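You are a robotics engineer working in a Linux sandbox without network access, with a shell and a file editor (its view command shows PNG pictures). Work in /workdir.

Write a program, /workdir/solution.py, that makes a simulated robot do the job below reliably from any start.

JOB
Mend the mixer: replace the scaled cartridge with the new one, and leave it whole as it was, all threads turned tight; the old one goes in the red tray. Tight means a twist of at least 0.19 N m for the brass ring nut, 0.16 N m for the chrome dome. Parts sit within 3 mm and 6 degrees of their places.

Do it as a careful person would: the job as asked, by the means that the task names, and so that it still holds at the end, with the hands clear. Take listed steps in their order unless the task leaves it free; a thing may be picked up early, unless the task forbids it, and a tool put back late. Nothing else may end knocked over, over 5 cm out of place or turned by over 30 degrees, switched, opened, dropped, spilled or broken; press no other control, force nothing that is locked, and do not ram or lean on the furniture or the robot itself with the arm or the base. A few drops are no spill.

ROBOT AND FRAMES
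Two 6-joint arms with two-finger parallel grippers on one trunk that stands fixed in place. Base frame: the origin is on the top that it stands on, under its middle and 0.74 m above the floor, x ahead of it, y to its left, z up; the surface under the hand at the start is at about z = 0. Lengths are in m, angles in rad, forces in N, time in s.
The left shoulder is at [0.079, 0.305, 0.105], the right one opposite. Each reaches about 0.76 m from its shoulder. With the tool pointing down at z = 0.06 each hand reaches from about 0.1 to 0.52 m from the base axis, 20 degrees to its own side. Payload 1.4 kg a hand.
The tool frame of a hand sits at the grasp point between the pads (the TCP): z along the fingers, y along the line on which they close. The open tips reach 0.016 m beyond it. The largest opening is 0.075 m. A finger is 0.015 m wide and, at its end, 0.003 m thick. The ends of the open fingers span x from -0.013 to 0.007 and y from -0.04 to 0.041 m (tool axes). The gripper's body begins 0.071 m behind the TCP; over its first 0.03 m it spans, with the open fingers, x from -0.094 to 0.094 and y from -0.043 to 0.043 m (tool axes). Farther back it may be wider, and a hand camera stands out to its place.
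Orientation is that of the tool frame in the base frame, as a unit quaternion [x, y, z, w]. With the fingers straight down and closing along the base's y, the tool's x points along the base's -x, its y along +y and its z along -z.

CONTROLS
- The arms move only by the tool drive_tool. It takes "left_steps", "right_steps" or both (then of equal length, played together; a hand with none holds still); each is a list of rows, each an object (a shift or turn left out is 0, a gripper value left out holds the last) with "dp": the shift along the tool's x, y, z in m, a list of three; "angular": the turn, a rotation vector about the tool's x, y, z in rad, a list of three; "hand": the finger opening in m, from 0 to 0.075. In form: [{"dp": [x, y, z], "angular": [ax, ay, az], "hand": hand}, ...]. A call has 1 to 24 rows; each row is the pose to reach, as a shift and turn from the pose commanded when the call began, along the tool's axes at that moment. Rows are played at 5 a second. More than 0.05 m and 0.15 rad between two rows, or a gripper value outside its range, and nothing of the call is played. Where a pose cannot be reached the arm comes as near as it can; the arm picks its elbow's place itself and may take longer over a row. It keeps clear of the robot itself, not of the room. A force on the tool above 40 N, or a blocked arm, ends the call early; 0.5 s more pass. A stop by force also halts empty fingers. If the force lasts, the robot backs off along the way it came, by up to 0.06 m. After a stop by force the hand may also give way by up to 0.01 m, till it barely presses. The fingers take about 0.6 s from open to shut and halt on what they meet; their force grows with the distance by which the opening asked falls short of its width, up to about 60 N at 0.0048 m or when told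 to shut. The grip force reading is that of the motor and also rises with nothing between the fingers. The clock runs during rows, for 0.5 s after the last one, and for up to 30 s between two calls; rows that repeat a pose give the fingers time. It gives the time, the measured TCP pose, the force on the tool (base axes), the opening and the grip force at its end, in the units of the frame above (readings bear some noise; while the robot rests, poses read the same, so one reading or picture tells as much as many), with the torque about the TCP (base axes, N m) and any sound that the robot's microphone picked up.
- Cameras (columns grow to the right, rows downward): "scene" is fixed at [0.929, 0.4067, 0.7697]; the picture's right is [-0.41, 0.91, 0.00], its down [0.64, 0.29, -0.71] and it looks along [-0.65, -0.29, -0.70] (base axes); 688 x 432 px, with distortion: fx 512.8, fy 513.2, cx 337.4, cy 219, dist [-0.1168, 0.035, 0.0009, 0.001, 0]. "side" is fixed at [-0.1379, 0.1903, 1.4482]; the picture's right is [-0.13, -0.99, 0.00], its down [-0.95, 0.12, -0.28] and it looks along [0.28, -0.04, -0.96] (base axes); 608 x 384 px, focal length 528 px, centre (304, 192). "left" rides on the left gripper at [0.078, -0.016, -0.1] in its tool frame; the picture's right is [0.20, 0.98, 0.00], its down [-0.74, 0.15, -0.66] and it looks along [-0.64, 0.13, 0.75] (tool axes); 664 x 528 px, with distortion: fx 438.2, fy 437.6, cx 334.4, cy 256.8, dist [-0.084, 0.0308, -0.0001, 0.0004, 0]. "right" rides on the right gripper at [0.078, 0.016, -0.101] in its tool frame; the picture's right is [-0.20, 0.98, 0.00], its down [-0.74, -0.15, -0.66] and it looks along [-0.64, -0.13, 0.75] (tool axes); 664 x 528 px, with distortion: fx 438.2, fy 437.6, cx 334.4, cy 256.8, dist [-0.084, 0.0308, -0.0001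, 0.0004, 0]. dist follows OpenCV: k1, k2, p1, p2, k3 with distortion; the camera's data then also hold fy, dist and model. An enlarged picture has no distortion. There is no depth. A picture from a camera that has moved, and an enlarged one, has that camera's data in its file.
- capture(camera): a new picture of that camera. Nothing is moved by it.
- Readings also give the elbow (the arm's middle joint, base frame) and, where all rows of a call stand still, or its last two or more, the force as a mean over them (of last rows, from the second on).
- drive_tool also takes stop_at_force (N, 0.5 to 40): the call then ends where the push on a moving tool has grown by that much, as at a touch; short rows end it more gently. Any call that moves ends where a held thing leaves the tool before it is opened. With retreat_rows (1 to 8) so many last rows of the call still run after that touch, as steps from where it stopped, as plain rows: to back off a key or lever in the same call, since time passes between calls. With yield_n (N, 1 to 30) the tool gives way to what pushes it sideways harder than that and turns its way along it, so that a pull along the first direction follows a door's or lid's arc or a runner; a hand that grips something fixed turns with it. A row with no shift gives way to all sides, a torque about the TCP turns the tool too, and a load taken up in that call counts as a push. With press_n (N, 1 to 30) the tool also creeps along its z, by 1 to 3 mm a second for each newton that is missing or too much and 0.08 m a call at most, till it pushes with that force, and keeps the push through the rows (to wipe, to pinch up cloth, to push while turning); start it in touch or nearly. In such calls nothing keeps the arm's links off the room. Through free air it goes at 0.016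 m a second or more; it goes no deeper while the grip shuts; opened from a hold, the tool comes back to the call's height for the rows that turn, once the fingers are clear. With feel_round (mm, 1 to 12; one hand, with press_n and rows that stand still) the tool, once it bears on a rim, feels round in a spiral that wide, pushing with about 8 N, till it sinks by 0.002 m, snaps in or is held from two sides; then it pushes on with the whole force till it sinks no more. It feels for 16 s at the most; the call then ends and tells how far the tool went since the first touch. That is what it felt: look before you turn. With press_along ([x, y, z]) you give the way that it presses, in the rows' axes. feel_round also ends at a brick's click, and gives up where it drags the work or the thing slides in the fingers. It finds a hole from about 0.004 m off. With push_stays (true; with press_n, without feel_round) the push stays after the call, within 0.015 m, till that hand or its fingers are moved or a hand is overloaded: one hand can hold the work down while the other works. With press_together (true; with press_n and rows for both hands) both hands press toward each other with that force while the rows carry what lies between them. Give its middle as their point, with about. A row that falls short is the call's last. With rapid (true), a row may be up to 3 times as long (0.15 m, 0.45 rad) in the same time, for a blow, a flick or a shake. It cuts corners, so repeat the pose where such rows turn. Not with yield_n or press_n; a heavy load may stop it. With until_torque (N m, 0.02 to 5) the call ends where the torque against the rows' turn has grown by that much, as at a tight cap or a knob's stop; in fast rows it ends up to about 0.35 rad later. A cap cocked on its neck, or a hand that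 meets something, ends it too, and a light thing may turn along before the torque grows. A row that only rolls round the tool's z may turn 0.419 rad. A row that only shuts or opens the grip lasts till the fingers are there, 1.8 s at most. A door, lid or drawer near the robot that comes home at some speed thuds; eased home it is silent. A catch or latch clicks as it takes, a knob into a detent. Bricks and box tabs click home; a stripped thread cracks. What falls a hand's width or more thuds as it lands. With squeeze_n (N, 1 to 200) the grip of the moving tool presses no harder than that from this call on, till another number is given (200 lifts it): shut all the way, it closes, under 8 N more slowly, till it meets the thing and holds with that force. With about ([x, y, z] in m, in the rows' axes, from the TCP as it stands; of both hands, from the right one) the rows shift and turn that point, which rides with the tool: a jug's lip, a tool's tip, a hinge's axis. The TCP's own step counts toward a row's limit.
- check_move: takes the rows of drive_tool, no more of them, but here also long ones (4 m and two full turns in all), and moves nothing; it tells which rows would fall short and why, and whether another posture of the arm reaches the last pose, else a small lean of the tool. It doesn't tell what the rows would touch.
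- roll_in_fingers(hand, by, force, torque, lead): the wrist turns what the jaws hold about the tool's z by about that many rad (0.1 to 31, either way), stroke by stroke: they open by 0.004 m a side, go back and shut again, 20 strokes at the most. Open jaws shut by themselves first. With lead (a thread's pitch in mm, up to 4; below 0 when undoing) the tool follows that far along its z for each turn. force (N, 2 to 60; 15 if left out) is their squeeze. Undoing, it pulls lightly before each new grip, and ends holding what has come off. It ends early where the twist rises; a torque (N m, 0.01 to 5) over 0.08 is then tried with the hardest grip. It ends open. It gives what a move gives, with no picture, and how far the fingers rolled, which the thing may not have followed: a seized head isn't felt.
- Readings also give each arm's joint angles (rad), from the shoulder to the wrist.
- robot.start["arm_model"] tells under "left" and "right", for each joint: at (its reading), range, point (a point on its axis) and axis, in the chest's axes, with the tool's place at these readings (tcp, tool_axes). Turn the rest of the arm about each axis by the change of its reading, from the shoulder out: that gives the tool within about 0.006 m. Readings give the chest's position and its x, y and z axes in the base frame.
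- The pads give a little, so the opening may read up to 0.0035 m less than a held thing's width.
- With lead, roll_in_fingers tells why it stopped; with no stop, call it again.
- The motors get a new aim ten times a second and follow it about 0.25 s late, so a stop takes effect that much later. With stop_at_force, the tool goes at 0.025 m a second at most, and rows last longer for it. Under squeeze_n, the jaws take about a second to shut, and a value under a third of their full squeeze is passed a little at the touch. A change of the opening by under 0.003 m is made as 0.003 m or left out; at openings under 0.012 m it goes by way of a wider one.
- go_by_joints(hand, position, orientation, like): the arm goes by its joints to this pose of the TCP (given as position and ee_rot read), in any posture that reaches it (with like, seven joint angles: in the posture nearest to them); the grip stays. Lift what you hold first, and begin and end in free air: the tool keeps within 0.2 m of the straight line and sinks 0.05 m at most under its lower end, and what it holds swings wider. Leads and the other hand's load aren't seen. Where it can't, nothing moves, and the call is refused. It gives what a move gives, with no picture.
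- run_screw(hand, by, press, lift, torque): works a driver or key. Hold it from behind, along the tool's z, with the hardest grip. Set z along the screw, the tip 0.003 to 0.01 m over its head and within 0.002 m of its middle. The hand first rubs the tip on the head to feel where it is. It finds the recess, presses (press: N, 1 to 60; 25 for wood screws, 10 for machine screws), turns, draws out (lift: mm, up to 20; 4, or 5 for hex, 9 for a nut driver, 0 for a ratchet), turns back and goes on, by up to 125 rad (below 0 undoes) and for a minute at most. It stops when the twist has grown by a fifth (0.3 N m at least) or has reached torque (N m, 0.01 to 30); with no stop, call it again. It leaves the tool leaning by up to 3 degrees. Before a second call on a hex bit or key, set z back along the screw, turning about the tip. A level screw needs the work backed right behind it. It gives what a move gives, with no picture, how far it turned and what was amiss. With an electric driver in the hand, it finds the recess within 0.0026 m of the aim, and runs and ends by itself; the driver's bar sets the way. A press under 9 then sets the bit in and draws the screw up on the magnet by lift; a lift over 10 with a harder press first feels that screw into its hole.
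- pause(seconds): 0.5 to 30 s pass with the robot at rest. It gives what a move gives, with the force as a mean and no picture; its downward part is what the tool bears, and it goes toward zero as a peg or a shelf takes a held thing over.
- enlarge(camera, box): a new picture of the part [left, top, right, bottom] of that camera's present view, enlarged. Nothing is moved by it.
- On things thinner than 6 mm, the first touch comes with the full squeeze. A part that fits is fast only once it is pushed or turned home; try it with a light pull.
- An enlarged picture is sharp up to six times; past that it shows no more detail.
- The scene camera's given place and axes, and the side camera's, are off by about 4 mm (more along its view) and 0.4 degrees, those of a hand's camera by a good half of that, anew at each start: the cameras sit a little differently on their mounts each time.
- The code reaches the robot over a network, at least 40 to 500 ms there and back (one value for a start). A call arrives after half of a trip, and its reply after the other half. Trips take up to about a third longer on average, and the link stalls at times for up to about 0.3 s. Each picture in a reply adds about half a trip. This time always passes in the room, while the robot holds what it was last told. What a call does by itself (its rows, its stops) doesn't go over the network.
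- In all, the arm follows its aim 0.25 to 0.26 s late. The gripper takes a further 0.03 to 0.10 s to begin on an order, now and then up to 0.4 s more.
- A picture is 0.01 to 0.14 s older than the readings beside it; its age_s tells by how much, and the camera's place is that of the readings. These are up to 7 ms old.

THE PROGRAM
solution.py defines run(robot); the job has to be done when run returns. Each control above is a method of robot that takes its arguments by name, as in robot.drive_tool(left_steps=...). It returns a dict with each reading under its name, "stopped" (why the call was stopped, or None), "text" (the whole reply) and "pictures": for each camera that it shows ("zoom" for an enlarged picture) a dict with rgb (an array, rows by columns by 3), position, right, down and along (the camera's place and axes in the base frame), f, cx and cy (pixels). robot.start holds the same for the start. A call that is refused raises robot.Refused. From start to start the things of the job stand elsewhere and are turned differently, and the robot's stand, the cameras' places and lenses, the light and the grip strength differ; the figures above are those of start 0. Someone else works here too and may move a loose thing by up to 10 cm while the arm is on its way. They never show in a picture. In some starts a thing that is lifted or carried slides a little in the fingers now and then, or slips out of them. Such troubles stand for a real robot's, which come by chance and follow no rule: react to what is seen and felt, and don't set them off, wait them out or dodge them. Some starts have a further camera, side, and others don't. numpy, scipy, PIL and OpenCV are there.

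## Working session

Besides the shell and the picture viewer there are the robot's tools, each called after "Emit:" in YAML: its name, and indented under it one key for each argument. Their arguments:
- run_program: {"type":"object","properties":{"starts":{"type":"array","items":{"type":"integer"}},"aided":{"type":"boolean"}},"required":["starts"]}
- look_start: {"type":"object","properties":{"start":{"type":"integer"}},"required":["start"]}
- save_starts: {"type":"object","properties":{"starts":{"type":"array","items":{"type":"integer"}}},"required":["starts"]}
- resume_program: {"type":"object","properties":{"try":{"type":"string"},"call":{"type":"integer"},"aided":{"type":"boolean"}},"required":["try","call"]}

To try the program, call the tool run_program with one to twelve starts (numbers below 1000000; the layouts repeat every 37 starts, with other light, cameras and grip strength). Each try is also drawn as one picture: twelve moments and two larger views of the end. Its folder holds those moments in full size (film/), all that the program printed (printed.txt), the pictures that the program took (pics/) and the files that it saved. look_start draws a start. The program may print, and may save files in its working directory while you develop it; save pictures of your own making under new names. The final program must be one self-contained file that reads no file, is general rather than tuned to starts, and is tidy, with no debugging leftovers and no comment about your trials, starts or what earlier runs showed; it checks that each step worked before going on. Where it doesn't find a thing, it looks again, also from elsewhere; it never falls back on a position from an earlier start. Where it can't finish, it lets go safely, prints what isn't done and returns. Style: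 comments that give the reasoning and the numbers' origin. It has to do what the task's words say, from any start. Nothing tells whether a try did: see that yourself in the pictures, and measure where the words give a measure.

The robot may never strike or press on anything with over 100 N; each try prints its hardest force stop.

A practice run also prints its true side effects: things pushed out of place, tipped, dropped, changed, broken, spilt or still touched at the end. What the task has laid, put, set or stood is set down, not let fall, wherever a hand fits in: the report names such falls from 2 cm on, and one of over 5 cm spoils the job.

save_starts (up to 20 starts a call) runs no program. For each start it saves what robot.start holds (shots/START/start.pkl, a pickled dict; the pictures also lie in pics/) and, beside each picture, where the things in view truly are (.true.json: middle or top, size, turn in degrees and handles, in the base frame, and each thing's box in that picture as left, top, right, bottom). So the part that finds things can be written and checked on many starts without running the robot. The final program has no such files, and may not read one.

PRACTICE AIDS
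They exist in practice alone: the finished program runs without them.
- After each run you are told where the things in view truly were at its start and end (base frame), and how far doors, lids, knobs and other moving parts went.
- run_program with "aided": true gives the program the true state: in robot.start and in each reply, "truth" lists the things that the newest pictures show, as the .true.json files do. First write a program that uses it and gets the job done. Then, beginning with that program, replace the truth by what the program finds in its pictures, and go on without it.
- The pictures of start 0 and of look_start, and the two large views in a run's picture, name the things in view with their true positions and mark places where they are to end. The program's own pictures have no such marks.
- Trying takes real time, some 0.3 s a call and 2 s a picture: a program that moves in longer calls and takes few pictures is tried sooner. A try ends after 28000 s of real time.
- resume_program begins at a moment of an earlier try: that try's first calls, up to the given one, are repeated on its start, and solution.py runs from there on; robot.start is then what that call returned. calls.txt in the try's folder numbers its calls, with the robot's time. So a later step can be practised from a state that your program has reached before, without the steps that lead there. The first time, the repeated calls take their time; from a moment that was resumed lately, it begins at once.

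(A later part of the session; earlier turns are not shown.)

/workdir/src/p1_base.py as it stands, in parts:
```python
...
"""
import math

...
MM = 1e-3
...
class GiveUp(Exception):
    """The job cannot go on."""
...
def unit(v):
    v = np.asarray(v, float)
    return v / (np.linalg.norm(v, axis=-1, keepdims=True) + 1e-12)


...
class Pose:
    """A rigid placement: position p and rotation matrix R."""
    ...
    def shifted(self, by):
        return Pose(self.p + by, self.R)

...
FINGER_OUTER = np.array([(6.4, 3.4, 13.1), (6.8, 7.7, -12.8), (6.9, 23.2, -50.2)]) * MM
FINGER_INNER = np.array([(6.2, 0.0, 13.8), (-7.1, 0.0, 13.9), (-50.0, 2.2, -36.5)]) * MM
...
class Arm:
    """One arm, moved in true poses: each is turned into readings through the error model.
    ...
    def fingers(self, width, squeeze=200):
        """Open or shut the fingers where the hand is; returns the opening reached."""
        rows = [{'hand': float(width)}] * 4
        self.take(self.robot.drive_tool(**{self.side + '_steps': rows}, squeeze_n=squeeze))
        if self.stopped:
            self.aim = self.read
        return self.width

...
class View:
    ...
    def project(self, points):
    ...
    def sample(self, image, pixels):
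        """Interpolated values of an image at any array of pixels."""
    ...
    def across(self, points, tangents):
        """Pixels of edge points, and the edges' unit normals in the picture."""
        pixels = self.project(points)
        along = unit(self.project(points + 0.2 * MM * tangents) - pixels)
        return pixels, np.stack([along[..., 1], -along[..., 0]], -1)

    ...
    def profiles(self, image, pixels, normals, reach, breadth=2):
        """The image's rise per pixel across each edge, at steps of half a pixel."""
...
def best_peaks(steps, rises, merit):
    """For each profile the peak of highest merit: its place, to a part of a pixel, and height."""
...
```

```bash
cd /workdir && cat old/fing.py old/ana2.py old/ana4.py mont.py vis.py
```

```text
from ana2 import *
# finger outline (x, y beyond half the opening, z), mm
OUT=np.array([(7.2,3.2,14.8),(7.6,7.4,-12.2),(7.7,22.4,-48.5)]); INN=np.array([(7.0,0,15.5),(-3.2,0,15.6),(-50,2.5,-35)])
def finger_pts(w):
    P=[];T=[]
    for s in(-1,1):
        for line in (OUT,INN):
            for a,b in zip(line,line[1:]):
                n=max(4,int(np.linalg.norm(b-a)/2.5))
                for u in np.linspace(0.15,0.85,n):
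                    p=(a+(b-a)*u)*1e-3; P.append([p[0],s*(p[1]+w/2),p[2]]); T.append(unit((b-a)*[1,s,1])*s*(1 if line is OUT else -1))
    return np.array(P),np.array(T)
def fit_fingers(mean,pic,camp,camR,w):
    v=View(dict(pic,rgb=mean),camp,camR); g=np.log(v.img.mean(2)+10); P,T=finger_pts(w)
    def geom(d):
        uv=v.project(P,camp+d); t=v.project(P+T*1e-3,camp+d)-uv; t/=np.linalg.norm(t,axis=1)[:,None]; return uv,np.c_[t[:,1],-t[:,0]]
    o=np.arange(-7,7.1,1)*1e-3; best=(-9,)
    for dz in o[::2]:
        for a in o:
            for b in o:
                d=camR@[a,b,dz]; uv,n=geom(d); s=np.minimum(v.sample(uv+3*n,g)-v.sample(uv-3*n,g),0.4).mean()
                if s>best[0]: best=(s,d)
    d=best[1]
    for r in (5,3,2):
        uv,n=geom(d); off,s=edges(v,uv,n,r); tgt=uv+off[:,None]*n
        rr=least_squares(lambda d:((v.project(P,camp+d)-tgt)*n).sum(1),d,loss='cauchy',f_scale=0.7,x_scale=1e-3); d=rr.x
    return d,rr.fun,v,v.project(P,camp+d),tgt,best[0]
if __name__=='__main__':
    for st in (12,13,14):
        D=pickle.load(open(f'runs/006_start{st}/data.pkl','rb'))[:10]; x,camp,camR=pickle.load(open(f'x{st}.pkl','rb'))
        m=np.mean([d['pic']['rgb'].astype(float) for d in D],0).astype(np.uint8)
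        d,e,v,uv,tgt,s=fit_fingers(m,D[0]['pic'],camp,camR,0.075); print(st,d*1e3,s,np.median(abs(e))); 
        if st==13: print(np.round(e,1))
    ds=[]
    for st in range(37):
        S=pickle.load(open(f'shots/{st}/start.pkl','rb'))
        d,e,v,uv,tgt,s=fit_fingers(S['pictures']['left']['rgb'],S['pictures']['left'],camp,camR,0.075); ds.append(np.r_[d*1e3,s,np.median(abs(e))])
    ds=np.array(ds); print(ds[12:15],ds.mean(0),ds.std(0),ds.min(0),ds.max(0))
from vis import *
import sys
from scipy.optimize import least_squares
GRIP=np.array([(0,320),(150,205),(198,152),(222,158),(220,205),(178,440),(178,450),(338,460),(345,428),(412,428),(428,235),(442,198),(468,200),(600,360),(664,450),(664,528),(0,528)],np.int32)
gm=np.zeros((528,664),np.uint8); cv2.fillPoly(gm,[GRIP],1); gm=cv2.dilate(gm,np.ones((13,13),np.uint8))
def green(v):
    im=cv2.GaussianBlur(v.rgb.astype(np.float32),(0,0),1.5)+4
    return np.log(im[...,1]/im[...,0])
def rect(c,hx,hy,z,step):
    P=[];T=[];N=[]
    for sx,sy in [(1,0),(0,1),(-1,0),(0,-1)]:
        h=hy if sx else hx
        for t in np.arange(-h+step,h-step/2,step):
            P.append([c[0]+(sx*hx if sx else t),c[1]+(sy*hy if sy else t),z]); T.append([-sy,sx,0]); N.append([sx,sy,0])
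    return np.array(P),np.array(T,float),np.array(N,float)
def hidden(C,P,M):
    # body, spout, lever as chains of balls
    B=[(M[0],M[1],z,0.03) for z in np.arange(0.04,0.16,0.01)]+[(M[0]-d,M[1],z0+k*d,0.022) for z0,k in [(0.055,0.25),(0.152,0.15)] for d in np.arange(0.02,0.11,0.01)]
    B=np.array(B); d=P-C; L=np.linalg.norm(d,axis=1); d=d/L[:,None]
    t=(B[:,:3]-C)@d.T; dist2=((B[:,:3]-C)**2).sum(1)[:,None]-t*t
    return ((dist2<B[:,3:4]**2)&(t<L)).any(0)
def edges(v,uv,n,r,sign=None):
    t=np.c_[-n[:,1],n[:,0]]; o=np.arange(-r-1,r+1.01,0.5)
    g=uv[:,None,None]+o[None,:,None,None]*n[:,None,None]+np.array([-2,-1,0,1,2])[None,None,:,None]*t[:,None,None]
    pr=v.sample(g).mean(2)
    d=np.linalg.norm(pr[:,2:]-pr[:,:-2],axis=2); o=o[1:-1]
    k=np.argmax((d*np.exp(-0.5*(o/(r*0.8))**2))[:,1:-1]*((d[:,1:-1]>=d[:,2:])&(d[:,1:-1]>=d[:,:-2])),1)+1; i=np.arange(len(k))
    a,b,c=d[i,k-1],d[i,k],d[i,k+1]
    return o[k]+0.25*np.clip((a-c)/np.minimum(a-2*b+c,-1e-6),-1,1),b
def fit(v,M,B,zp=0.022,inset=0.0,verbose=False):
    Pp,Tp,Np=rect(M,0.08,0.06,zp,0.004); Pb,Tb,Nb=rect(B,0.13-inset,0.3-inset,0.01,0.008)
    G=np.clip((green(v)-0.12)/0.08,-1,1)*(1-gm)
    Q=np.r_[Pp+Np*0.008-[0,0,0.012],Pp-Np*0.005,Pb-Nb*0.006,Pb+Nb*0.006]; S=np.r_[np.ones(len(Pp)),-np.ones(len(Pp)),np.ones(len(Pb)),-np.ones(len(Pb))]
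    ok=~hidden(v.C,Q,M)&(((Q-v.C)@v.R[:,2])>0.05); Q=Q[ok]; S=S[ok]
    uv=v.project(Q); best=(-1e9,)
    G=cv2.copyMakeBorder(G.astype(np.float32),200,200,200,200,cv2.BORDER_CONSTANT,0)
    ok=v.inside(uv,-60); uv=uv[ok]; S=S[ok]
    sh=np.array([(a,b) for a in range(-60,61,3) for b in range(-60,61,3)])
    for sc in (0.95,1,1.05):
      for a in np.radians(np.arange(-8,8.1,1.5)):
        u=sc*(uv-[v.cx,v.cy])@np.array([[np.cos(a),np.sin(a)],[-np.sin(a),np.cos(a)]])+[v.cx,v.cy]
        w=np.round(u[None]+sh[:,None]).astype(int)+200
        s=G[w[...,1],w[...,0]]@S; k=s.argmax()
        if s[k]>best[0]: best=(s[k],u+sh[k])
    Q=Q[ok]
    C0,R0=v.C.copy(),v.R.copy()
    x=least_squares(lambda x:np.r_[(v.project(Q,C0+x[:3],rod(x[3:])@R0)-best[1]).ravel()/20,x[:3]/0.02],np.zeros(6)).x
    P=np.r_[Pp,Pb];T=np.r_[Tp,Tb]; N=np.r_[Np,Nb]; isb=np.arange(len(P))>=len(Pp)
    for r in [10,7,4,3,2]:
        C,R=C0+x[:3],rod(x[3:])@R0
        uv=v.project(P,C,R); t=v.project(P+T*1e-3,C,R)-uv; t/=np.linalg.norm(t,axis=1)[:,None]+1e-9; n=np.c_[-t[:,1],t[:,0]]
        n*=np.sign(((v.project(P+N*1e-3,C,R)-uv)*n).sum(1))[:,None]
        ok=v.inside(uv,r+3)&~hidden(C,P,M)&(((P-C)@R[:,2])>0.05)
        ok[ok]=gm[uv[ok,1].astype(int),uv[ok,0].astype(int)]==0
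        o,s=edges(v,uv[ok],n[ok],r); good=s>3; idx=np.where(ok)[0][good]; tgt=uv[idx]+o[good,None]*n[idx]; nn=n[idx]
        f=lambda x:np.r_[((v.project(P[idx],C0+x[:3],rod(x[3:])@R0)-tgt)*nn).sum(1),x[:3]/0.05,x[3:]/0.2]
        rr=least_squares(f,x,loss='cauchy',f_scale=max(0.4,r/5),x_scale=[.001]*3+[.003]*3); x=rr.x
    e=rr.fun[:-6]
    return dict(C=C0+x[:3],R=rod(x[3:])@R0,x=x,P=P[idx],N=N[idx],tgt=tgt,n=nn,e=e,isb=isb[idx])
if __name__=='__main__':
    M=np.array([0.335,0.195,0]); B=np.array([0.32,0.12,0])
    for st in (12,13,14):
        D=pickle.load(open(f'runs/006_start{st}/data.pkl','rb'))[:27]; out=[]
        for i,d in enumerate(D):
            v=View(d['pic']); f=fit(v,M,B); d['fit']=f; out.append(d)
            if st==12: print(i,np.round(d['q'],2),len(f['e']),round(np.mean(np.abs(f['e'])<1),2),np.round(f['x'][:3]*1000,1),np.round(np.degrees(f['x'][3:]),2))
            im=draw(v,v.project(f['P'],f['C'],f['R'])); draw(v,f['tgt'][np.abs(f['e'])>1],f'/tmp/f{st}_{i:02d}.png',img=im,col=(255,0,0))
        pickle.dump(out,open(f'cal{st}.pkl','wb'))
import os; os.environ['OMP_NUM_THREADS']='1'; os.environ['OPENBLAS_NUM_THREADS']='1'
from ana3 import *
from scipy.ndimage import binary_fill_holes, label
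MOUNT={12:np.array([-0.64,1.31,-0.74]),13:np.array([-0.59,1.84,1.67]),14:np.array([1.14,-1.83,-1.79])}
def gedges(v,uv,n,r):
    t=np.c_[-n[:,1],n[:,0]]; o=np.arange(-r-1,r+1.01,0.5)
    g=uv[:,None,None]+o[None,:,None,None]*n[:,None,None]+np.arange(-4,5)[None,None,:,None]*t[:,None,None]
    pr=v.sample(g).mean(2); pr=pr[...,1]-1.25*pr[...,0]
    d=pr[:,:-2]-pr[:,2:]; o=o[1:-1]
    # first falling edge going outward
    d=np.maximum(d,0); pk=((d[:,1:-1]>=d[:,2:])&(d[:,1:-1]>=d[:,:-2])&(d[:,1:-1]>0.45*d.max(1,keepdims=True)))
    k=np.argmax(pk,1)+1; i=np.arange(len(k))
    a,b,c=d[i,k-1],d[i,k],d[i,k+1]
    return o[k]+0.25*np.clip((a-c)/np.minimum(a-2*b+c,-1e-6),-1,1),b*pk.any(1)
def patch(v,P,C,R,half,n):
    o=np.linspace(-half,half,n); X,Y=np.meshgrid(o,o)
    return v.sample(v.project(P+np.stack([X,Y,0*X],-1),C,R)),X,Y
def screw2(v,Ps,C,R):
    im,X,Y=patch(v,Ps,C,R,0.0085,69); g=np.log(im.mean(2)+5); r=np.hypot(X,Y)
    ring=(r>0.0068)&(r<0.008); A=np.c_[np.ones(ring.sum()),X[ring],Y[ring]]; co=np.linalg.lstsq(A,g[ring],rcond=None)[0]
    dev=np.minimum(np.abs(g-co[0]-co[1]*X-co[2]*Y),0.12).astype(np.float32)
    o=np.arange(-19,20)*0.00025; rr=np.hypot(*np.meshgrid(o,o)); 
    o=np.arange(-23,24)*0.00025; rr=np.hypot(*np.meshgrid(o,o)); k=((rr>0.003)&(rr<0.0045))*1.0-((rr>0.0047)&(rr<0.0057))*1.0
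    s=cv2.filter2D(dev,-1,k.astype(np.float32))/(k>0).sum(); s[r>0.0028]=-1; j=np.unravel_index(s.argmax(),s.shape)
    return v.project(Ps+[X[j],Y[j],0],C,R),s[j],im
def dot(v,P,C,R,col):
    im,X,Y=patch(v,P,C,R,0.007,57); im=im+5
    g=(im[...,0]/im[...,1] if col=='r' else im[...,2]/im[...,0]); g=np.log(g); g-=np.median(g)
    s=cv2.GaussianBlur(g,(0,0),4); j=np.unravel_index(s.argmax(),s.shape)
    if s[j]<0.3: return None
    m=(g>0.5*s[j])&(np.hypot(X-X[j],Y-Y[j])<0.0032)
    return v.project(P+[X[m].mean(),Y[m].mean(),0],C,R)
def run(st,show=True):
    D=pickle.load(open(f'cal{st}.pkl','rb')); S=pickle.load(open(f'shots/{st}/start.pkl','rb')); L=Arm(None,'left',S); K=L.K
    D=[d for i,d in enumerate(D) if i!=24]
    for d in D: d['v']=View(d['pic'])
    camp=np.mean([d['R'].T@(d['v'].C-d['p']) for d in D],0); camR=Rot.from_matrix([d['R'].T@d['v'].R for d in D]).mean().as_matrix()
    print(camp,Rot.from_matrix(camR).as_quat())
    for d in D:
        R=d['v'].R@camR.T; d['qq']=K.ik(d['v'].C-R@camp,R,d['q'])[0]; d['tau']=gravity(K,d['qq']); d['pts']=[]
    def pose(x,d,dq=0):
        p,R=K.fk(d['qq']+x[:6]+x[12:18]*d['tau']+dq)
        return p+R@(np.array([0.0784,-0.0162,-0.1012])+MOUNT[st]*1e-3+x[6:9]),R@rod(x[9:12])@camR
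    sig=np.r_[[0.05]*6,[0.0003]*3,[0.004]*3,[1e-6,0.005,0.005,0.02,0.02,0.02],0.003,0.002,0.001,0.001,0.002,0.001,0.001, 0.002,0.001,0.005,0.001]
    x=np.zeros(29)
    def geo(x,P,N,isb):
        P=P.copy(); P[~isb,2]+=x[18]; P[isb]-=N[isb]*x[19]; P[isb,:2]+=x[20:22]; return P
    def point(x,k):
        if k=='r': return M+[x[25],x[26]+0.0033+x[28],0.16+x[27]]
        if k=='b': return M+[x[25],x[26]-0.0033-x[28],0.16+x[27]]
        return M+np.r_[np.array(k)*([0.069,0.049]+x[23:25]),0.023+x[18]+x[22]]
    def one(x,d,dq=0):
        f=d['fit']; C,R=pose(x,d,dq); out=[((d['v'].project(geo(x,f['P'],f['N'],f['isb']),C,R)-f['tgt'])*f['n']).sum(1)]
        if d['pts']: out.append(3*(d['v'].project([point(x,k) for k,_ in d['pts']],C,R)-[u for _,u in d['pts']]).ravel())
        return np.concatenate(out)
    def res(x): return np.concatenate([one(x,d) for d in D]+[3*x/sig])
    Pp,Tp,Np=rect(M,0.08,0.06,0.022,0.004); Pb,Tb,Nb=rect(B,0.13,0.3,0.01,0.008)
    P0=np.r_[Pp,Pb];T=np.r_[Tp,Tb]; N=np.r_[Np,Nb]; isb=np.arange(len(P0))>=len(Pp)
    for r in [6,4,3,3,3,None]:
        rr=least_squares(res,x,loss='soft_l1',f_scale=0.7,x_scale=sig,max_nfev=12); x=rr.x
        if r is None: break
        for d in D:
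            v=d['v']; C,R=pose(x,d); P=geo(x,P0,N,isb)
            uv=v.project(P,C,R); t=v.project(P+T*1e-3,C,R)-uv; t/=np.linalg.norm(t,axis=1)[:,None]+1e-9; n=np.c_[-t[:,1],t[:,0]]
            n*=np.sign(((v.project(P+N*1e-3,C,R)-uv)*n).sum(1))[:,None]
            ok=v.inside(uv,r+3)&~hidden(C,P,M)&(((P-C)@R[:,2])>0.05)
            ok[ok]=gm[uv[ok,1].astype(int),uv[ok,0].astype(int)]==0
            o,s=edges(v,uv[ok],n[ok],r); o2,s2=gedges(v,uv[ok],n[ok],r+2); o=np.where(isb[ok],o2,o); s=np.where(isb[ok],s2,s)
            good=s>3; idx=np.where(ok)[0][good]
            d['fit']=dict(P=P0[idx],N=N[idx],isb=isb[idx],tgt=uv[idx]+o[good,None]*n[idx],n=n[idx])
            d['pts']=[]
            for k in [(1,1),(1,-1),(-1,1),(-1,-1),'r','b']:
                Ps=point(x,k); u=v.project(Ps,C,R)
                if not(v.inside(u,10) and not gm[int(u[1]),int(u[0])]): continue
                if k in ('r','b'):
                    c=dot(v,Ps,C,R,k) if C[2]>0.28 else None
                    if c is not None: d['pts'].append((k,c))
                elif not hidden(C,Ps[None],M)[0]:
                    c,s,_=screw2(v,Ps,C,R)
                    if s>9: d['pts'].append((k,c))
    print(st,'off deg',np.round(np.degrees(x[:6]),2),'cam',np.round(x[6:9]*1e3,1),np.round(np.degrees(x[9:12]),2),'compl deg/Nm',np.round(np.degrees(x[12:18]),2),'geo',np.round(x[18:]*1e3,2),'med',np.median(np.abs(rr.fun)))
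    pickle.dump((x,np.array([0.0784,-0.0162,-0.1012])+MOUNT[st]*1e-3,camR),open(f'x{st}.pkl','wb'))
    for i,d in enumerate(D if show else []):
        r=least_squares(lambda dq:np.r_[one(x,d,dq),dq/0.004],np.zeros(6),loss='soft_l1',f_scale=0.7,x_scale=0.003)
        if show: print(i,np.round(d['q'],2),np.round(d['tau'][3:5],2),np.round(np.degrees(r.x),2),np.round(np.median(np.abs(one(x,d))),2),np.round(np.median(np.abs(r.fun)),2),np.round(r.fun[len(d['fit']['P']):-6]/3,1))
if __name__=='__main__':
    run(int(sys.argv[1]),len(sys.argv)>2)
import sys
from PIL import Image, ImageDraw
def mont(files,cols,out='/workdir/m.png',scale=1.0):
    ims=[Image.open(f).convert('RGB') for f in files]
    ims=[i.resize((int(i.width*scale),int(i.height*scale)),Image.LANCZOS) for i in ims]
    w=max(i.width for i in ims); h=max(i.height for i in ims)
    rows=(len(ims)+cols-1)//cols
    im=Image.new('RGB',(w*cols,h*rows))
    for k,i in enumerate(ims):
        im.paste(i,(w*(k%cols),h*(k//cols)))
        ImageDraw.Draw(im).text((w*(k%cols)+3,h*(k//cols)+3),files[k].split('/')[-1],fill=(255,255,0))
    im.save(out)
if __name__=='__main__':
    mont(sys.argv[3:],int(sys.argv[1]),scale=float(sys.argv[2]))
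from lib1 import *
from scipy.ndimage import map_coordinates
class View:
    def __init__(s,pic,C=None,R=None):
        s.rgb=np.asarray(pic['rgb']); s.h,s.w=s.rgb.shape[:2]
        s.f=pic['f']; s.fy=pic.get('fy',pic['f']); s.cx=pic['cx']; s.cy=pic['cy']; s.k=np.array(pic.get('dist',np.zeros(5)),float)
        s.C=np.array(pic['position'],float) if C is None else C
        s.R=Rot.from_matrix(np.array([pic['right'],pic['down'],pic['along']]).T).as_matrix() if R is None else R
        s.img=cv2.GaussianBlur(s.rgb.astype(np.float32),(0,0),0.8)
    def pix(s,d):
        z=np.maximum(d[...,2],1e-3); x=d[...,0]/z; y=d[...,1]/z; k=s.k
        r2=np.minimum(x*x+y*y,2); g=1+k[0]*r2+k[1]*r2*r2
        return np.stack([s.cx+s.f*(x*g+2*k[2]*x*y+k[3]*(r2+2*x*x)),s.cy+s.fy*(y*g+k[2]*(r2+2*y*y)+2*k[3]*x*y)],-1)
    def project(s,P,C=None,R=None):
        return s.pix((np.asarray(P,float)-(s.C if C is None else C))@(s.R if R is None else R))
    def rays(s,uv):
        K=np.array([[s.f,0,s.cx],[0,s.fy,s.cy],[0,0,1]])
        n=cv2.undistortPoints(np.asarray(uv,float).reshape(-1,1,2),K,s.k).reshape(-1,2)
        return np.c_[n,np.ones(len(n))]@s.R.T
    def on_plane(s,uv,z):
        d=s.rays(uv); return s.C+d*((z-s.C[2])/d[:,2])[:,None]
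    def sample(s,uv,img=None):
        img=s.img if img is None else img
        sh=uv.shape[:-1]; m=uv.reshape(-1,2).astype(np.float32); n=len(m); pad=(-n)%512
        m=np.r_[m,np.zeros((pad,2),np.float32)].reshape(-1,512,2)
        o=cv2.remap(img,m,None,cv2.INTER_LINEAR,borderMode=cv2.BORDER_REPLICATE)
        return o.reshape((-1,)+img.shape[2:])[:n].reshape(sh+img.shape[2:])
    def inside(s,uv,m=3): return (uv[...,0]>m)&(uv[...,0]<s.w-1-m)&(uv[...,1]>m)&(uv[...,1]<s.h-1-m)
def draw(view,pts,name=None,scale=1,img=None,col=(0,255,255)):
    im=cv2.resize(view.rgb,None,fx=scale,fy=scale,interpolation=cv2.INTER_CUBIC).copy() if img is None else img
    for u,v in pts:
        if abs(u)<5000 and abs(v)<5000: cv2.circle(im,(int(((u+.5)*scale-.5)*16),int(((v+.5)*scale-.5)*16)),14,col,-1,cv2.LINE_AA,4)
    if name: cv2.imwrite(name,im[...,::-1])
    return im
```

```bash
cd /workdir && mkdir -p dev && cat > dev/data.py <<'EOF'
"""offline access to logged views"""
import pickle, sys, os, numpy as np, cv2, glob
np.set_printoptions(precision=3, suppress=True, linewidth=200)
def build(*names):
    G = {'__name__': 'sol'}
    for n in names:
        p = f'/workdir/src/{n}.py'
        exec(compile(open(p).read(), p, 'exec'), G)
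    return G
class Stub:
    class Refused(Exception): pass
    def __init__(s, start): s.start = start
def load(run):
    D = pickle.load(open(f'/workdir/runs/{run}/log.pkl', 'rb'))
    for e in D['log']:
        e['pic']['rgb'] = cv2.imdecode(np.frombuffer(e['pic'].pop('png'), np.uint8), 1)
    return D
def view_of(G, arm, e):
    arm.q, arm.width = e['q'], e['width']
    return G['View'](e['pic'], arm)
def sheet(images, cols, scale, name='/workdir/m.png'):
    ims = [cv2.resize(np.ascontiguousarray(i), None, fx=scale, fy=scale, interpolation=cv2.INTER_AREA if scale < 1 else cv2.INTER_LINEAR) for i in images]
    h = max(i.shape[0] for i in ims); w = max(i.shape[1] for i in ims)
    out = np.zeros((h * -(-len(ims) // cols), w * cols, 3), np.uint8)
    for k, i in enumerate(ims):
        if i.ndim == 2: i = np.dstack([i] * 3)
        out[h * (k // cols):h * (k // cols) + i.shape[0], w * (k % cols):w * (k % cols) + i.shape[1]] = i
    cv2.imwrite(name, out[..., ::-1])
EOF
cat > dev/a1.py <<'EOF'
from data import *
ims=[]
for s in (0,3,9,20,27,32,7,33):
    D=load(f'024_start{s}')
    ims+=[e['pic']['rgb'] for e in D['log'] if e['tag']=='over']
sheet(ims[:16],4,0.62)
print(D['log'][0]['truth'])
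EOF
cd dev && python3 a1.py
```

```text
[{'name': 'new cartridge', 'centre': [0.246, 0.363, 0.047], 'size': [0.035, 0.037, 0.073], 'yaw': 26.0, 'tilt': 0, 'foot_top_z': [0.01, 0.083]}, {'name': 'chrome dome', 'centre': [0.335, 0.195, 0.126], 'size': [0.046, 0.046, 0.016], 'yaw': -180.0, 'tilt': 0, 'foot_top_z': [0.118, 0.135]}, {'name': 'tap lever', 'centre': [0.299, 0.195, 0.152], 'size': [0.118, 0.045, 0.032], 'yaw': -180.0, 'tilt': 0, 'foot_top_z': [0.136, 0.168]}, {'name': 'scrap', 'top': [0.353, 0.323, 0.014], 'size': [0.124, 0.094], 'yaw': 178.0}, {'name': 'basin mixer leaflet', 'centre': [0.578, -0.178, 0.133], 'size': [0.42, 0.193, 0.265], 'yaw': -90.0, 'tilt': 0, 'foot_top_z': [0.0, 0.265]}, {'name': 'basin mixer', 'centre': [0.317, 0.195, 0.064], 'size': [0.196, 0.12, 0.108], 'yaw': -180.0, 'tilt': 0, 'foot_top_z': [0.01, 0.118]}, {'name': 'red tray', 'centre': [0.353, 0.323, 0.023], 'size': [0.13, 0.1, 0.025], 'yaw': 178.0, 'tilt': 0, 'foot_top_z': [0.01, 0.035]}, {'name': 'tap board', 'centre': [0.32, 0.12, 0.005], 'size': [0.6, 0.26, 0.01], 'yaw': -90.0, 'tilt': 0, 'foot_top_z': [0.0, 0.01]}, {'name': 'yellow t-shirt', 'centre': [0.49, 0.532, 0.022], 'corners': [[0.459, 0.638, 0.01], [0.374, 0.476, 0.005], [0.508, 0.421, 0.015], [0.585, 0.535, 0.017]], 'top_z': 0.065, 'own_corners': [[0.513, 0.481, 0.003], [0.484, 0.536, 0.002], [0.552, 0.564, 0.001], [0.375, 0.488, 0.002]], 'lies_open': 0.22, 'neck': [0.455, 0.577, 0.002]}]
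```

View /workdir/m.png

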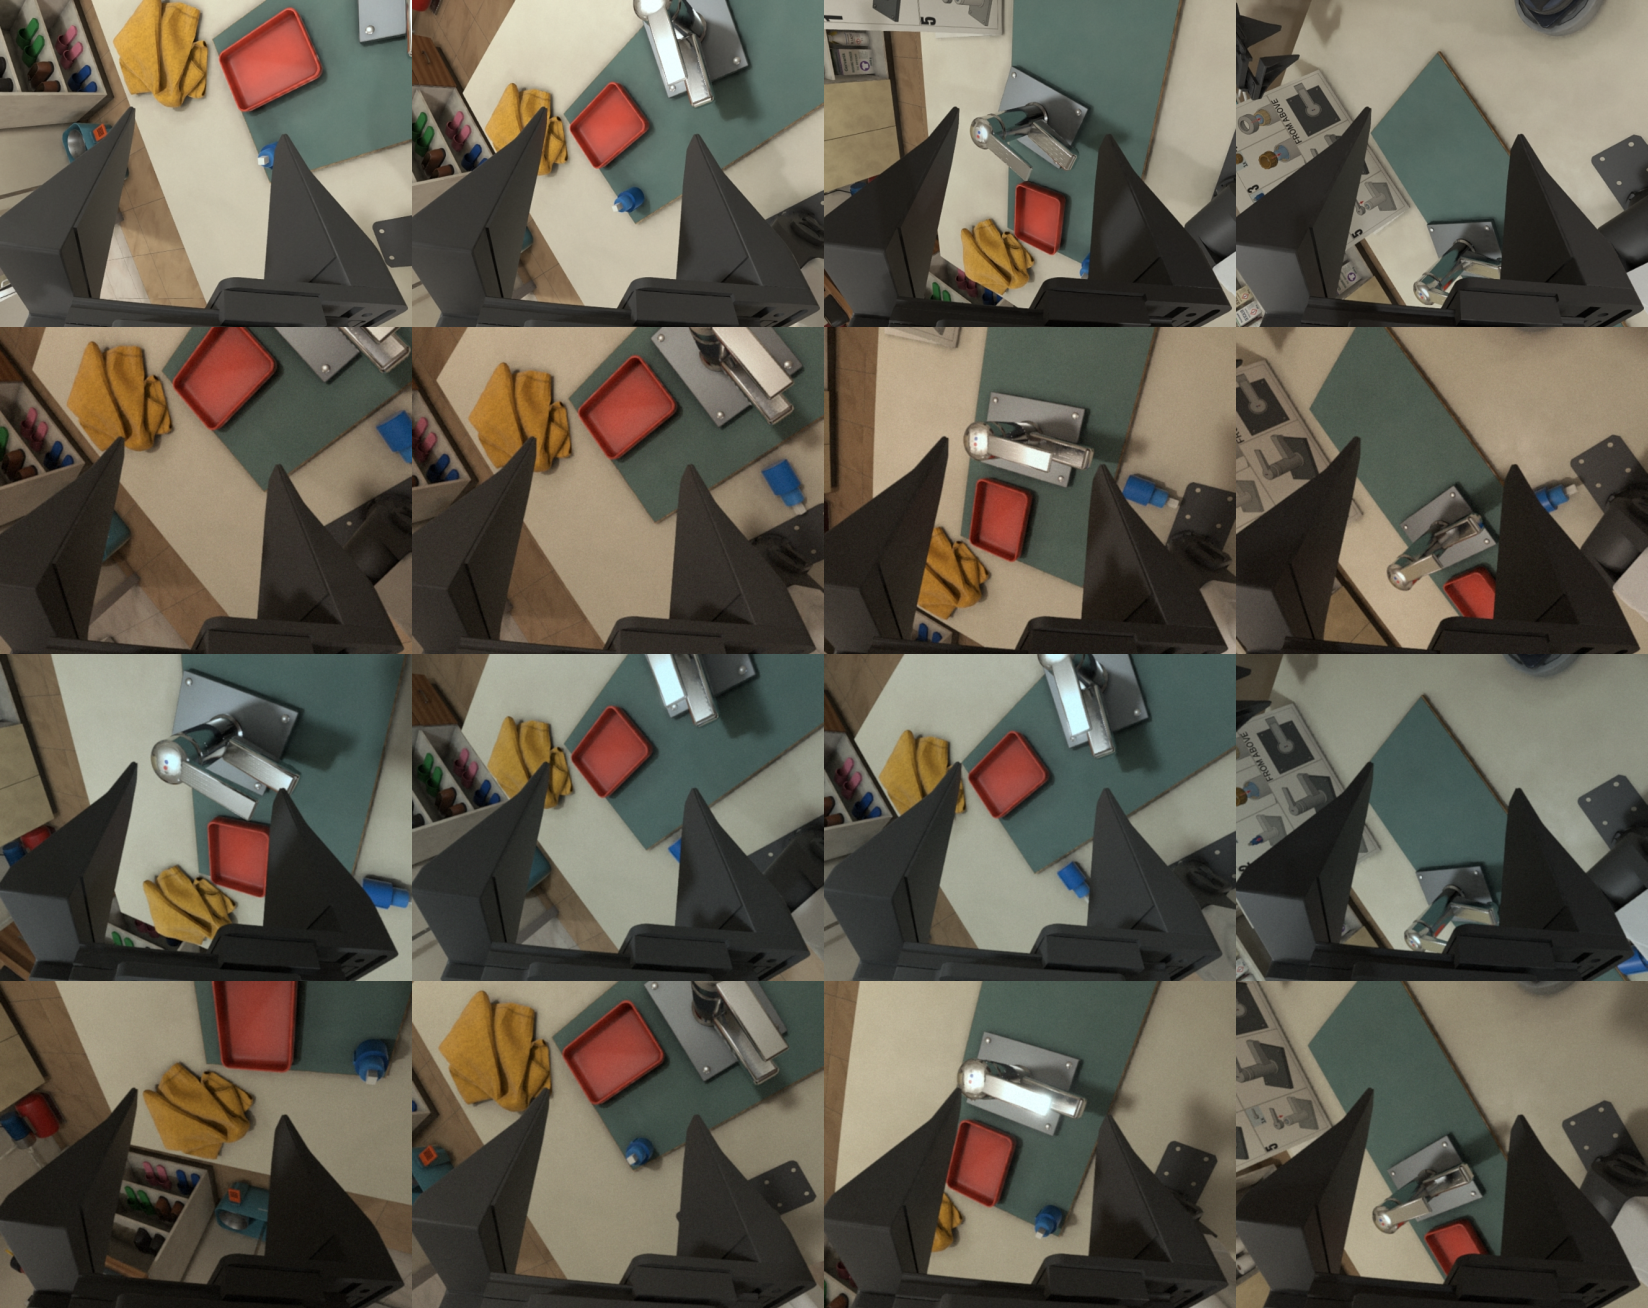

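```bash
cd /workdir/dev && cat > a2.py <<'EOF'
from data import *
ims=[]
for s in range(37):
    S=pickle.load(open(f'../shots/{s}/start.pkl','rb'))
    p=S['pictures']['scene']; print(s,np.array(p['position']),np.array(p['along']),p['rgb'].shape,round(p['f']),list(S['pictures']), S['pictures']['left']['rgb'].shape, round(S['pictures']['left']['f']))
    ims.append(p['rgb'])
sheet([ims[i] for i in (0,3,4,5,6,9,11,14,18,20,23,27,30,32,33,35)],4,0.6)
EOF
python3 a2.py
```

```text
0 [0.929 0.407 0.77 ] [-0.648 -0.293 -0.703] (432, 688, 3) 513 ['scene', 'right', 'left', 'side'] (528, 664, 3) 438
1 [ 0.965 -0.71   0.893] [-0.444  0.675 -0.59 ] (432, 688, 3) 530 ['scene', 'right', 'left', 'side'] (528, 664, 3) 438
2 [0.863 0.456 0.811] [-0.56  -0.329 -0.76 ] (432, 688, 3) 504 ['scene', 'right', 'left', 'side'] (528, 664, 3) 438
3 [0.058 0.761 0.785] [ 0.145 -0.702 -0.697] (432, 688, 3) 497 ['scene', 'right', 'left', 'side'] (528, 664, 3) 438
4 [-0.194 -0.705  1.239] [ 0.359  0.536 -0.764] (432, 688, 3) 530 ['scene', 'right', 'left', 'side'] (528, 664, 3) 438
5 [-0.251 -0.799  1.079] [ 0.4    0.638 -0.658] (432, 688, 3) 530 ['scene', 'right', 'left', 'side'] (528, 664, 3) 438
6 [ 0.758 -0.23   0.914] [-0.424  0.351 -0.835] (432, 688, 3) 415 ['scene', 'right', 'left', 'side'] (528, 664, 3) 438
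7 [ 1.116 -0.417  1.588] [-0.447  0.338 -0.828] (432, 688, 3) 530 ['scene', 'right', 'left', 'side'] (528, 664, 3) 438
8 [-0.005 -0.441  0.945] [ 0.298  0.629 -0.718] (432, 688, 3) 530 ['scene', 'right', 'left', 'side'] (528, 664, 3) 438
9 [-0.094  0.044  0.643] [ 0.557  0.37  -0.744] (432, 688, 3) 335 ['scene', 'right', 'left', 'side'] (528, 664, 3) 438
10 [-0.213 -0.469  0.878] [ 0.534  0.531 -0.658] (432, 688, 3) 517 ['scene', 'right', 'left', 'side'] (528, 664, 3) 438
11 [-0.095  0.032  0.634] [ 0.516  0.254 -0.818] (432, 688, 3) 324 ['scene', 'right', 'left', 'side'] (528, 664, 3) 438
12 [-0.096  0.05   0.644] [ 0.538  0.419 -0.731] (432, 688, 3) 352 ['scene', 'right', 'left', 'side'] (528, 664, 3) 438
13 [-0.307 -0.492  0.765] [ 0.662  0.517 -0.542] (432, 688, 3) 530 ['scene', 'right', 'left', 'side'] (528, 664, 3) 438
14 [-0.287 -0.873  0.947] [ 0.428  0.704 -0.568] (432, 688, 3) 530 ['scene', 'right', 'left', 'side'] (528, 664, 3) 438
15 [0.918 0.361 0.822] [-0.61  -0.267 -0.747] (432, 688, 3) 514 ['scene', 'right', 'left', 'side'] (528, 664, 3) 438
16 [-0.085  0.04   0.653] [ 0.666  0.35  -0.658] (432, 688, 3) 317 ['scene', 'right', 'left', 'side'] (528, 664, 3) 438
17 [-0.112 -0.639  0.778] [ 0.417  0.689 -0.592] (432, 688, 3) 530 ['scene', 'right', 'left', 'side'] (528, 664, 3) 438
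18 [-0.185 -0.758  1.161] [ 0.355  0.604 -0.714] (432, 688, 3) 530 ['scene', 'right', 'left', 'side'] (528, 664, 3) 438
19 [-0.176 -0.659  1.253] [ 0.384  0.495 -0.78 ] (432, 688, 3) 530 ['scene', 'right', 'left', 'side'] (528, 664, 3) 438
20 [-0.05  -0.48   0.971] [ 0.349  0.524 -0.776] (432, 688, 3) 526 ['scene', 'right', 'left', 'side'] (528, 664, 3) 438
21 [ 0.835 -0.198  0.866] [-0.507  0.345 -0.79 ] (432, 688, 3) 422 ['scene', 'right', 'left', 'side'] (528, 664, 3) 438
22 [-0.299 -0.848  1.541] [ 0.362  0.512 -0.779] (432, 688, 3) 530 ['scene', 'right', 'left', 'side'] (528, 664, 3) 438
23 [-0.043  1.071  0.94 ] [ 0.225 -0.737 -0.637] (432, 688, 3) 530 ['scene', 'right', 'left', 'side'] (528, 664, 3) 438
24 [ 0.097 -0.507  0.992] [ 0.207  0.525 -0.825] (432, 688, 3) 472 ['scene', 'right', 'left', 'side'] (528, 664, 3) 438
25 [-0.03  -0.801  0.586] [ 0.374  0.827 -0.42 ] (432, 688, 3) 522 ['scene', 'right', 'left', 'side'] (528, 664, 3) 438
26 [-0.1    0.04   0.633] [ 0.47   0.311 -0.826] (432, 688, 3) 328 ['scene', 'right', 'left', 'side'] (528, 664, 3) 438
27 [-0.214 -0.639  0.789] [ 0.526  0.622 -0.58 ] (432, 688, 3) 530 ['scene', 'right', 'left', 'side'] (528, 664, 3) 438
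28 [1.211 0.422 1.011] [-0.684 -0.242 -0.688] (432, 688, 3) 530 ['scene', 'right', 'left', 'side'] (528, 664, 3) 438
29 [-0.2    1.264  1.262] [ 0.284 -0.695 -0.66 ] (432, 688, 3) 530 ['scene', 'right', 'left', 'side'] (528, 664, 3) 438
30 [ 0.939 -0.609  1.02 ] [-0.419  0.59  -0.69 ] (432, 688, 3) 530 ['scene', 'right', 'left', 'side'] (528, 664, 3) 438
31 [ 1.208 -0.608  0.848] [-0.713  0.489 -0.502] (432, 688, 3) 530 ['scene', 'right', 'left', 'side'] (528, 664, 3) 438
32 [-0.197 -0.556  1.301] [ 0.366  0.452 -0.814] (432, 688, 3) 530 ['scene', 'right', 'left', 'side'] (528, 664, 3) 438
33 [ 0.074 -0.546  0.913] [ 0.233  0.6   -0.765] (432, 688, 3) 474 ['scene', 'right', 'left', 'side'] (528, 664, 3) 438
34 [-0.123 -0.413  0.969] [ 0.435  0.477 -0.764] (432, 688, 3) 515 ['scene', 'right', 'left', 'side'] (528, 664, 3) 438
35 [-0.115  0.049  0.627] [ 0.33   0.363 -0.871] (432, 688, 3) 368 ['scene', 'right', 'left', 'side'] (528, 664, 3) 438
36 [0.884 0.399 0.841] [-0.574 -0.295 -0.763] (432, 688, 3) 504 ['scene', 'right', 'left', 'side'] (528, 664, 3) 438
```

View /workdir/m.png

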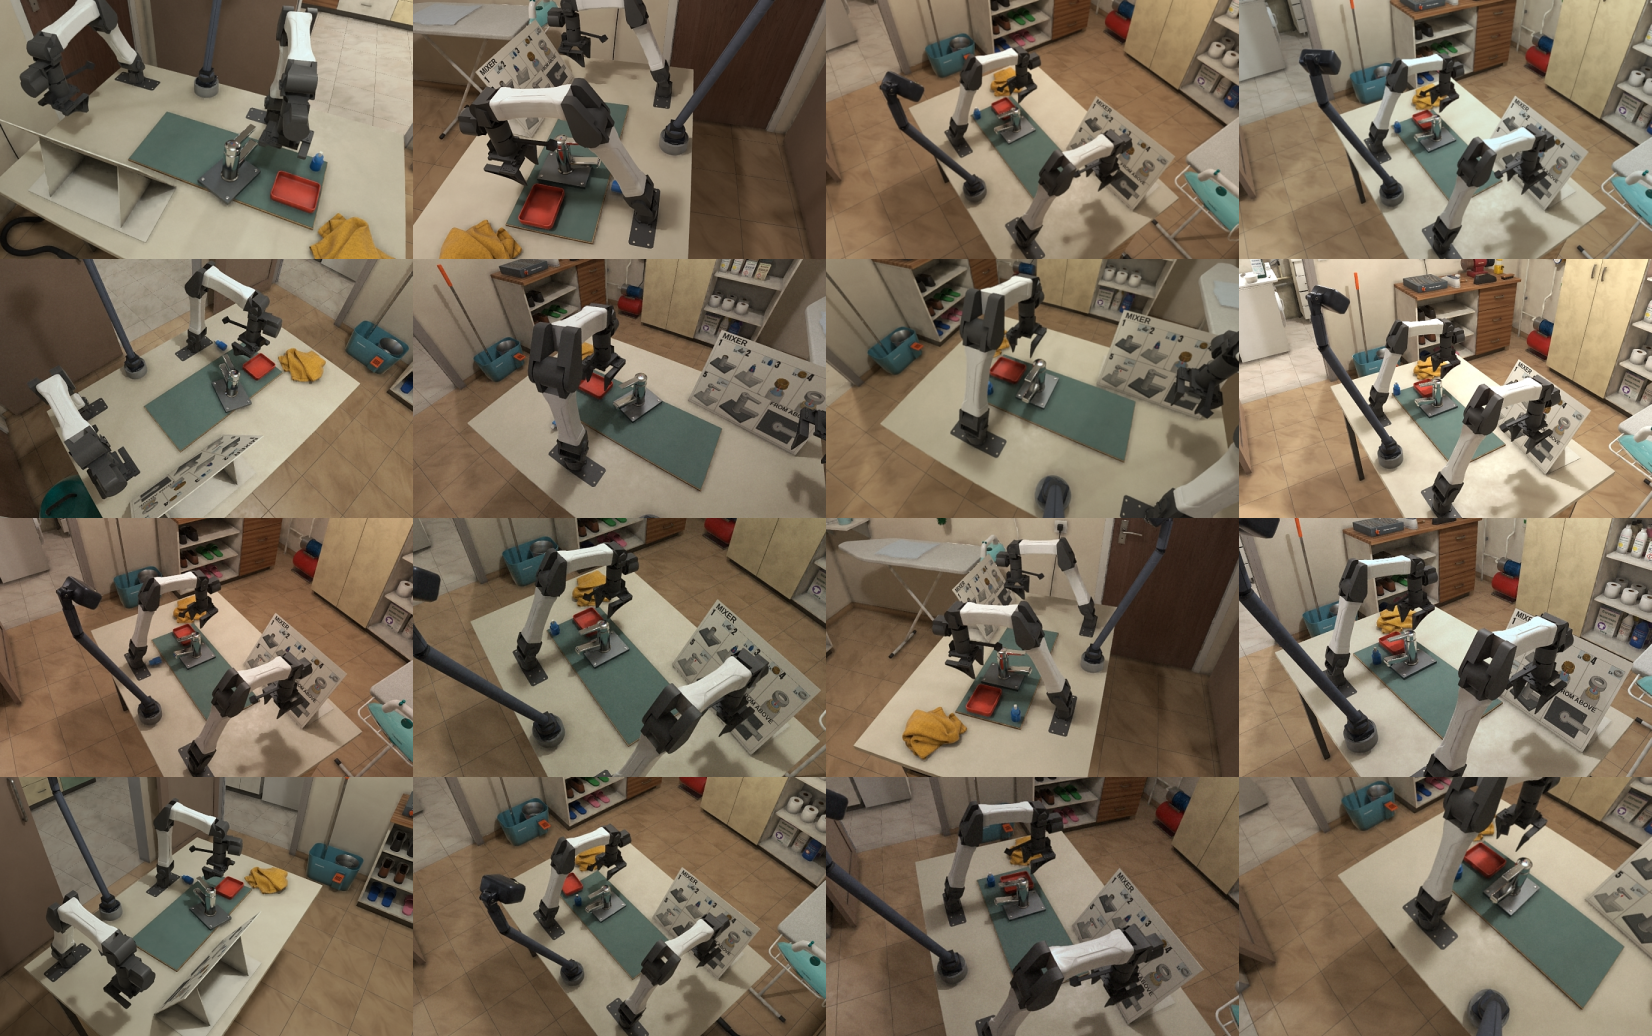

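```bash
cd /workdir && cat > src/p3_calib.py <<'EOF'


# ---------------------------------------------------------------------------- calibration

def along_lines(corners, step, closed=False):
    """Points spaced along a chain of straight lines, and their tangents."""
    corners = np.array(corners, float)
    points, tangents = [], []
    for a, b in zip(corners, np.roll(corners, -1, 0) if closed else corners[1:]):
        count = max(2, round(np.linalg.norm(b - a) / step))
        points.append(a + np.outer((np.arange(count) + 0.5) / count, b - a))
        tangents.append(np.tile(unit(b - a), (count, 1)))
    return np.concatenate(points), np.concatenate(tangents)


def grid(*ranges):
    """All combinations of the values in these ranges, one a row."""
    return np.stack(np.meshgrid(*ranges, indexing='ij'), -1).reshape(-1, len(ranges))


def robust_weights(residuals, scale):
    """Cauchy weights: a residual of several times the scale hardly counts."""
    return 1 / (1 + (residuals / scale) ** 2) / scale ** 2


def fit_mount(arm, views):
    """Find where the camera truly sits on the hand, from the outline of the open fingers.

    The fingers stay put in all pictures while the background changes, so the mean picture
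    shows them dark on an even ground.
    """
    view = copy.copy(views[0])
    view.tool, view.mount = Pose(), arm.given_mount
    light = np.mean([np.log(v.image.mean(2) + 10) for v in views], 0)
    points, tangents = [], []
    for side in (-1, 1):
        for line, sense in ((FINGER_OUTER, 1), (FINGER_INNER, -1)):
            p, t = along_lines((line + [0, view.width / 2, 0]) * [1, side, 1], 2.5 * MM)
            points.append(p)
            tangents.append(t * side * sense)
    points, tangents = np.concatenate(points), np.concatenate(tangents)
    normals = view.across(points, tangents)[1]
    steps = np.arange(-8, 8.1) * MM
    shifts = grid(steps, steps, steps[::2]) @ view.mount.R.T
    pixels = view.project(points + shifts[:, None])
    contrast = view.sample(light, pixels + 3 * normals) - view.sample(light, pixels - 3 * normals)
    shift = shifts[np.argmax(np.minimum(contrast, 0.4).mean(1))]
    for reach in (5, 3, 2, 2):
        pixels, normals = view.across(points + shift, tangents)
        steps, rises = view.profiles(light, pixels, normals, reach)
        offsets, heights = best_peaks(steps, rises, rises)
        slopes = view.slopes(points + shift, normals)
        weighted = slopes.T * robust_weights(offsets, reach / 3) * (heights > 0.02)
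        shift = shift + np.linalg.solve(weighted @ slopes + np.eye(3), weighted @ offsets)
    if np.median(np.abs(offsets)) > 1:
        raise GiveUp('the fingers are not seen clearly enough to calibrate the camera')
    arm.mount = arm.given_mount.shifted(-shift)
    # The fingers are a neutral grey, which tells the colour of the light.
    faces = view.project(grid([6.5 * MM], [-1, 1], np.arange(-45, -20) * MM)
                         * [1, view.width / 2 + 5 * MM, 1] + shift)
    grey = np.sum([v.sample(v.image, faces).mean(0) for v in views], 0)
    arm.white = grey / grey.mean()
    return shift, offsets, faces, pixels
EOF
sed -i 's/^import math$/import copy\nimport math/' src/p1_base.py
cd dev && cat > a3.py <<'EOF'
from data import *
G=build('p1_base','p2_views','p3_calib'); globals().update({k:v for k,v in G.items() if k!='__name__'})
ims=[]
for s in (0,3,9,20,27,32,7,33):
    D=load(f'024_start{s}'); arm=Arm(Stub(D['start']),'left')
    V=[view_of(G,arm,e) for e in D['log']]
    for sel in (V[:4],V[4:8],V[8:22],V[22:28]):
        sh,off,faces,pix=fit_mount(arm,sel); print(s,sh*1e3,np.median(abs(off)).round(2),np.log(arm.white/arm.white[1]))
    im=np.clip(V[2].rgb/arm.white,0,255).astype(np.uint8).copy()
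    for u in np.r_[faces,pix]: cv2.circle(im,tuple(int(round(c)) for c in u),1,(255,0,255),-1)
    ims.append(im)
sheet(ims,4,0.62)
EOF
python3 a3.py
```

```text
0 [ 0.358  0.892 -1.594] 0.17 [ 0.035  0.    -0.076]
0 [ 0.36   0.879 -1.605] 0.19 [ 0.042  0.    -0.102]
0 [ 0.37   0.894 -1.571] 0.21 [ 0.042  0.    -0.094]
0 [ 0.392  0.89  -1.708] 0.27 [ 0.042  0.    -0.109]
3 [-1.31  -3.518 -6.336] 0.46 [ 0.12  0.   -0.15]
3 [-1.222 -3.536 -6.489] 0.4 [ 0.133  0.    -0.191]
3 [-1.241 -3.521 -6.395] 0.41 [ 0.127  0.    -0.168]
3 [-1.285 -3.5   -6.464] 0.5 [ 0.132  0.    -0.2  ]
9 [-2.527  0.313  0.844] 0.29 [-0.036  0.    -0.049]
9 [-2.524  0.306  0.871] 0.33 [-0.038  0.    -0.064]
9 [-2.482  0.322  0.831] 0.28 [-0.031  0.    -0.06 ]
9 [-2.478  0.323  0.682] 0.34 [-0.039  0.    -0.073]
20 [-0.811  1.346 -0.357] 0.22 [ 0.054  0.    -0.132]
20 [-0.775  1.36  -0.474] 0.21 [ 0.069  0.    -0.17 ]
20 [-0.771  1.371 -0.318] 0.22 [ 0.06   0.    -0.136]
20 [-0.792  1.371 -0.432] 0.27 [ 0.067  0.    -0.168]
27 [-0.031 -1.996 -1.49 ] 0.18 [ 0.072  0.    -0.06 ]
27 [-0.028 -1.999 -1.463] 0.22 [ 0.082  0.    -0.087]
27 [-0.008 -2.005 -1.498] 0.19 [ 0.081  0.    -0.074]
27 [-0.01  -2.005 -1.552] 0.24 [ 0.087  0.    -0.094]
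32 [-2.317  0.329 -2.083] 0.24 [-0.016  0.    -0.072]
32 [-2.293  0.32  -2.141] 0.25 [-0.009  0.    -0.101]
32 [-2.293  0.32  -2.08 ] 0.22 [-0.005  0.    -0.085]
32 [-2.278  0.324 -2.194] 0.23 [-0.009  0.    -0.104]
7 [-0.588  0.505  1.514] 0.28 [ 0.092  0.    -0.15 ]
7 [-0.57   0.505  1.499] 0.31 [ 0.089  0.    -0.162]
7 [-0.577  0.516  1.568] 0.27 [ 0.083  0.    -0.146]
7 [-0.549  0.516  1.403] 0.27 [ 0.087  0.    -0.175]
33 [1.796 2.098 0.146] 0.27 [ 0.07   0.    -0.092]
33 [1.833 2.108 0.13 ] 0.31 [ 0.085  0.    -0.131]
33 [1.837 2.106 0.166] 0.3 [ 0.083  0.    -0.111]
33 [1.85  2.099 0.059] 0.3 [ 0.09   0.    -0.143]
```

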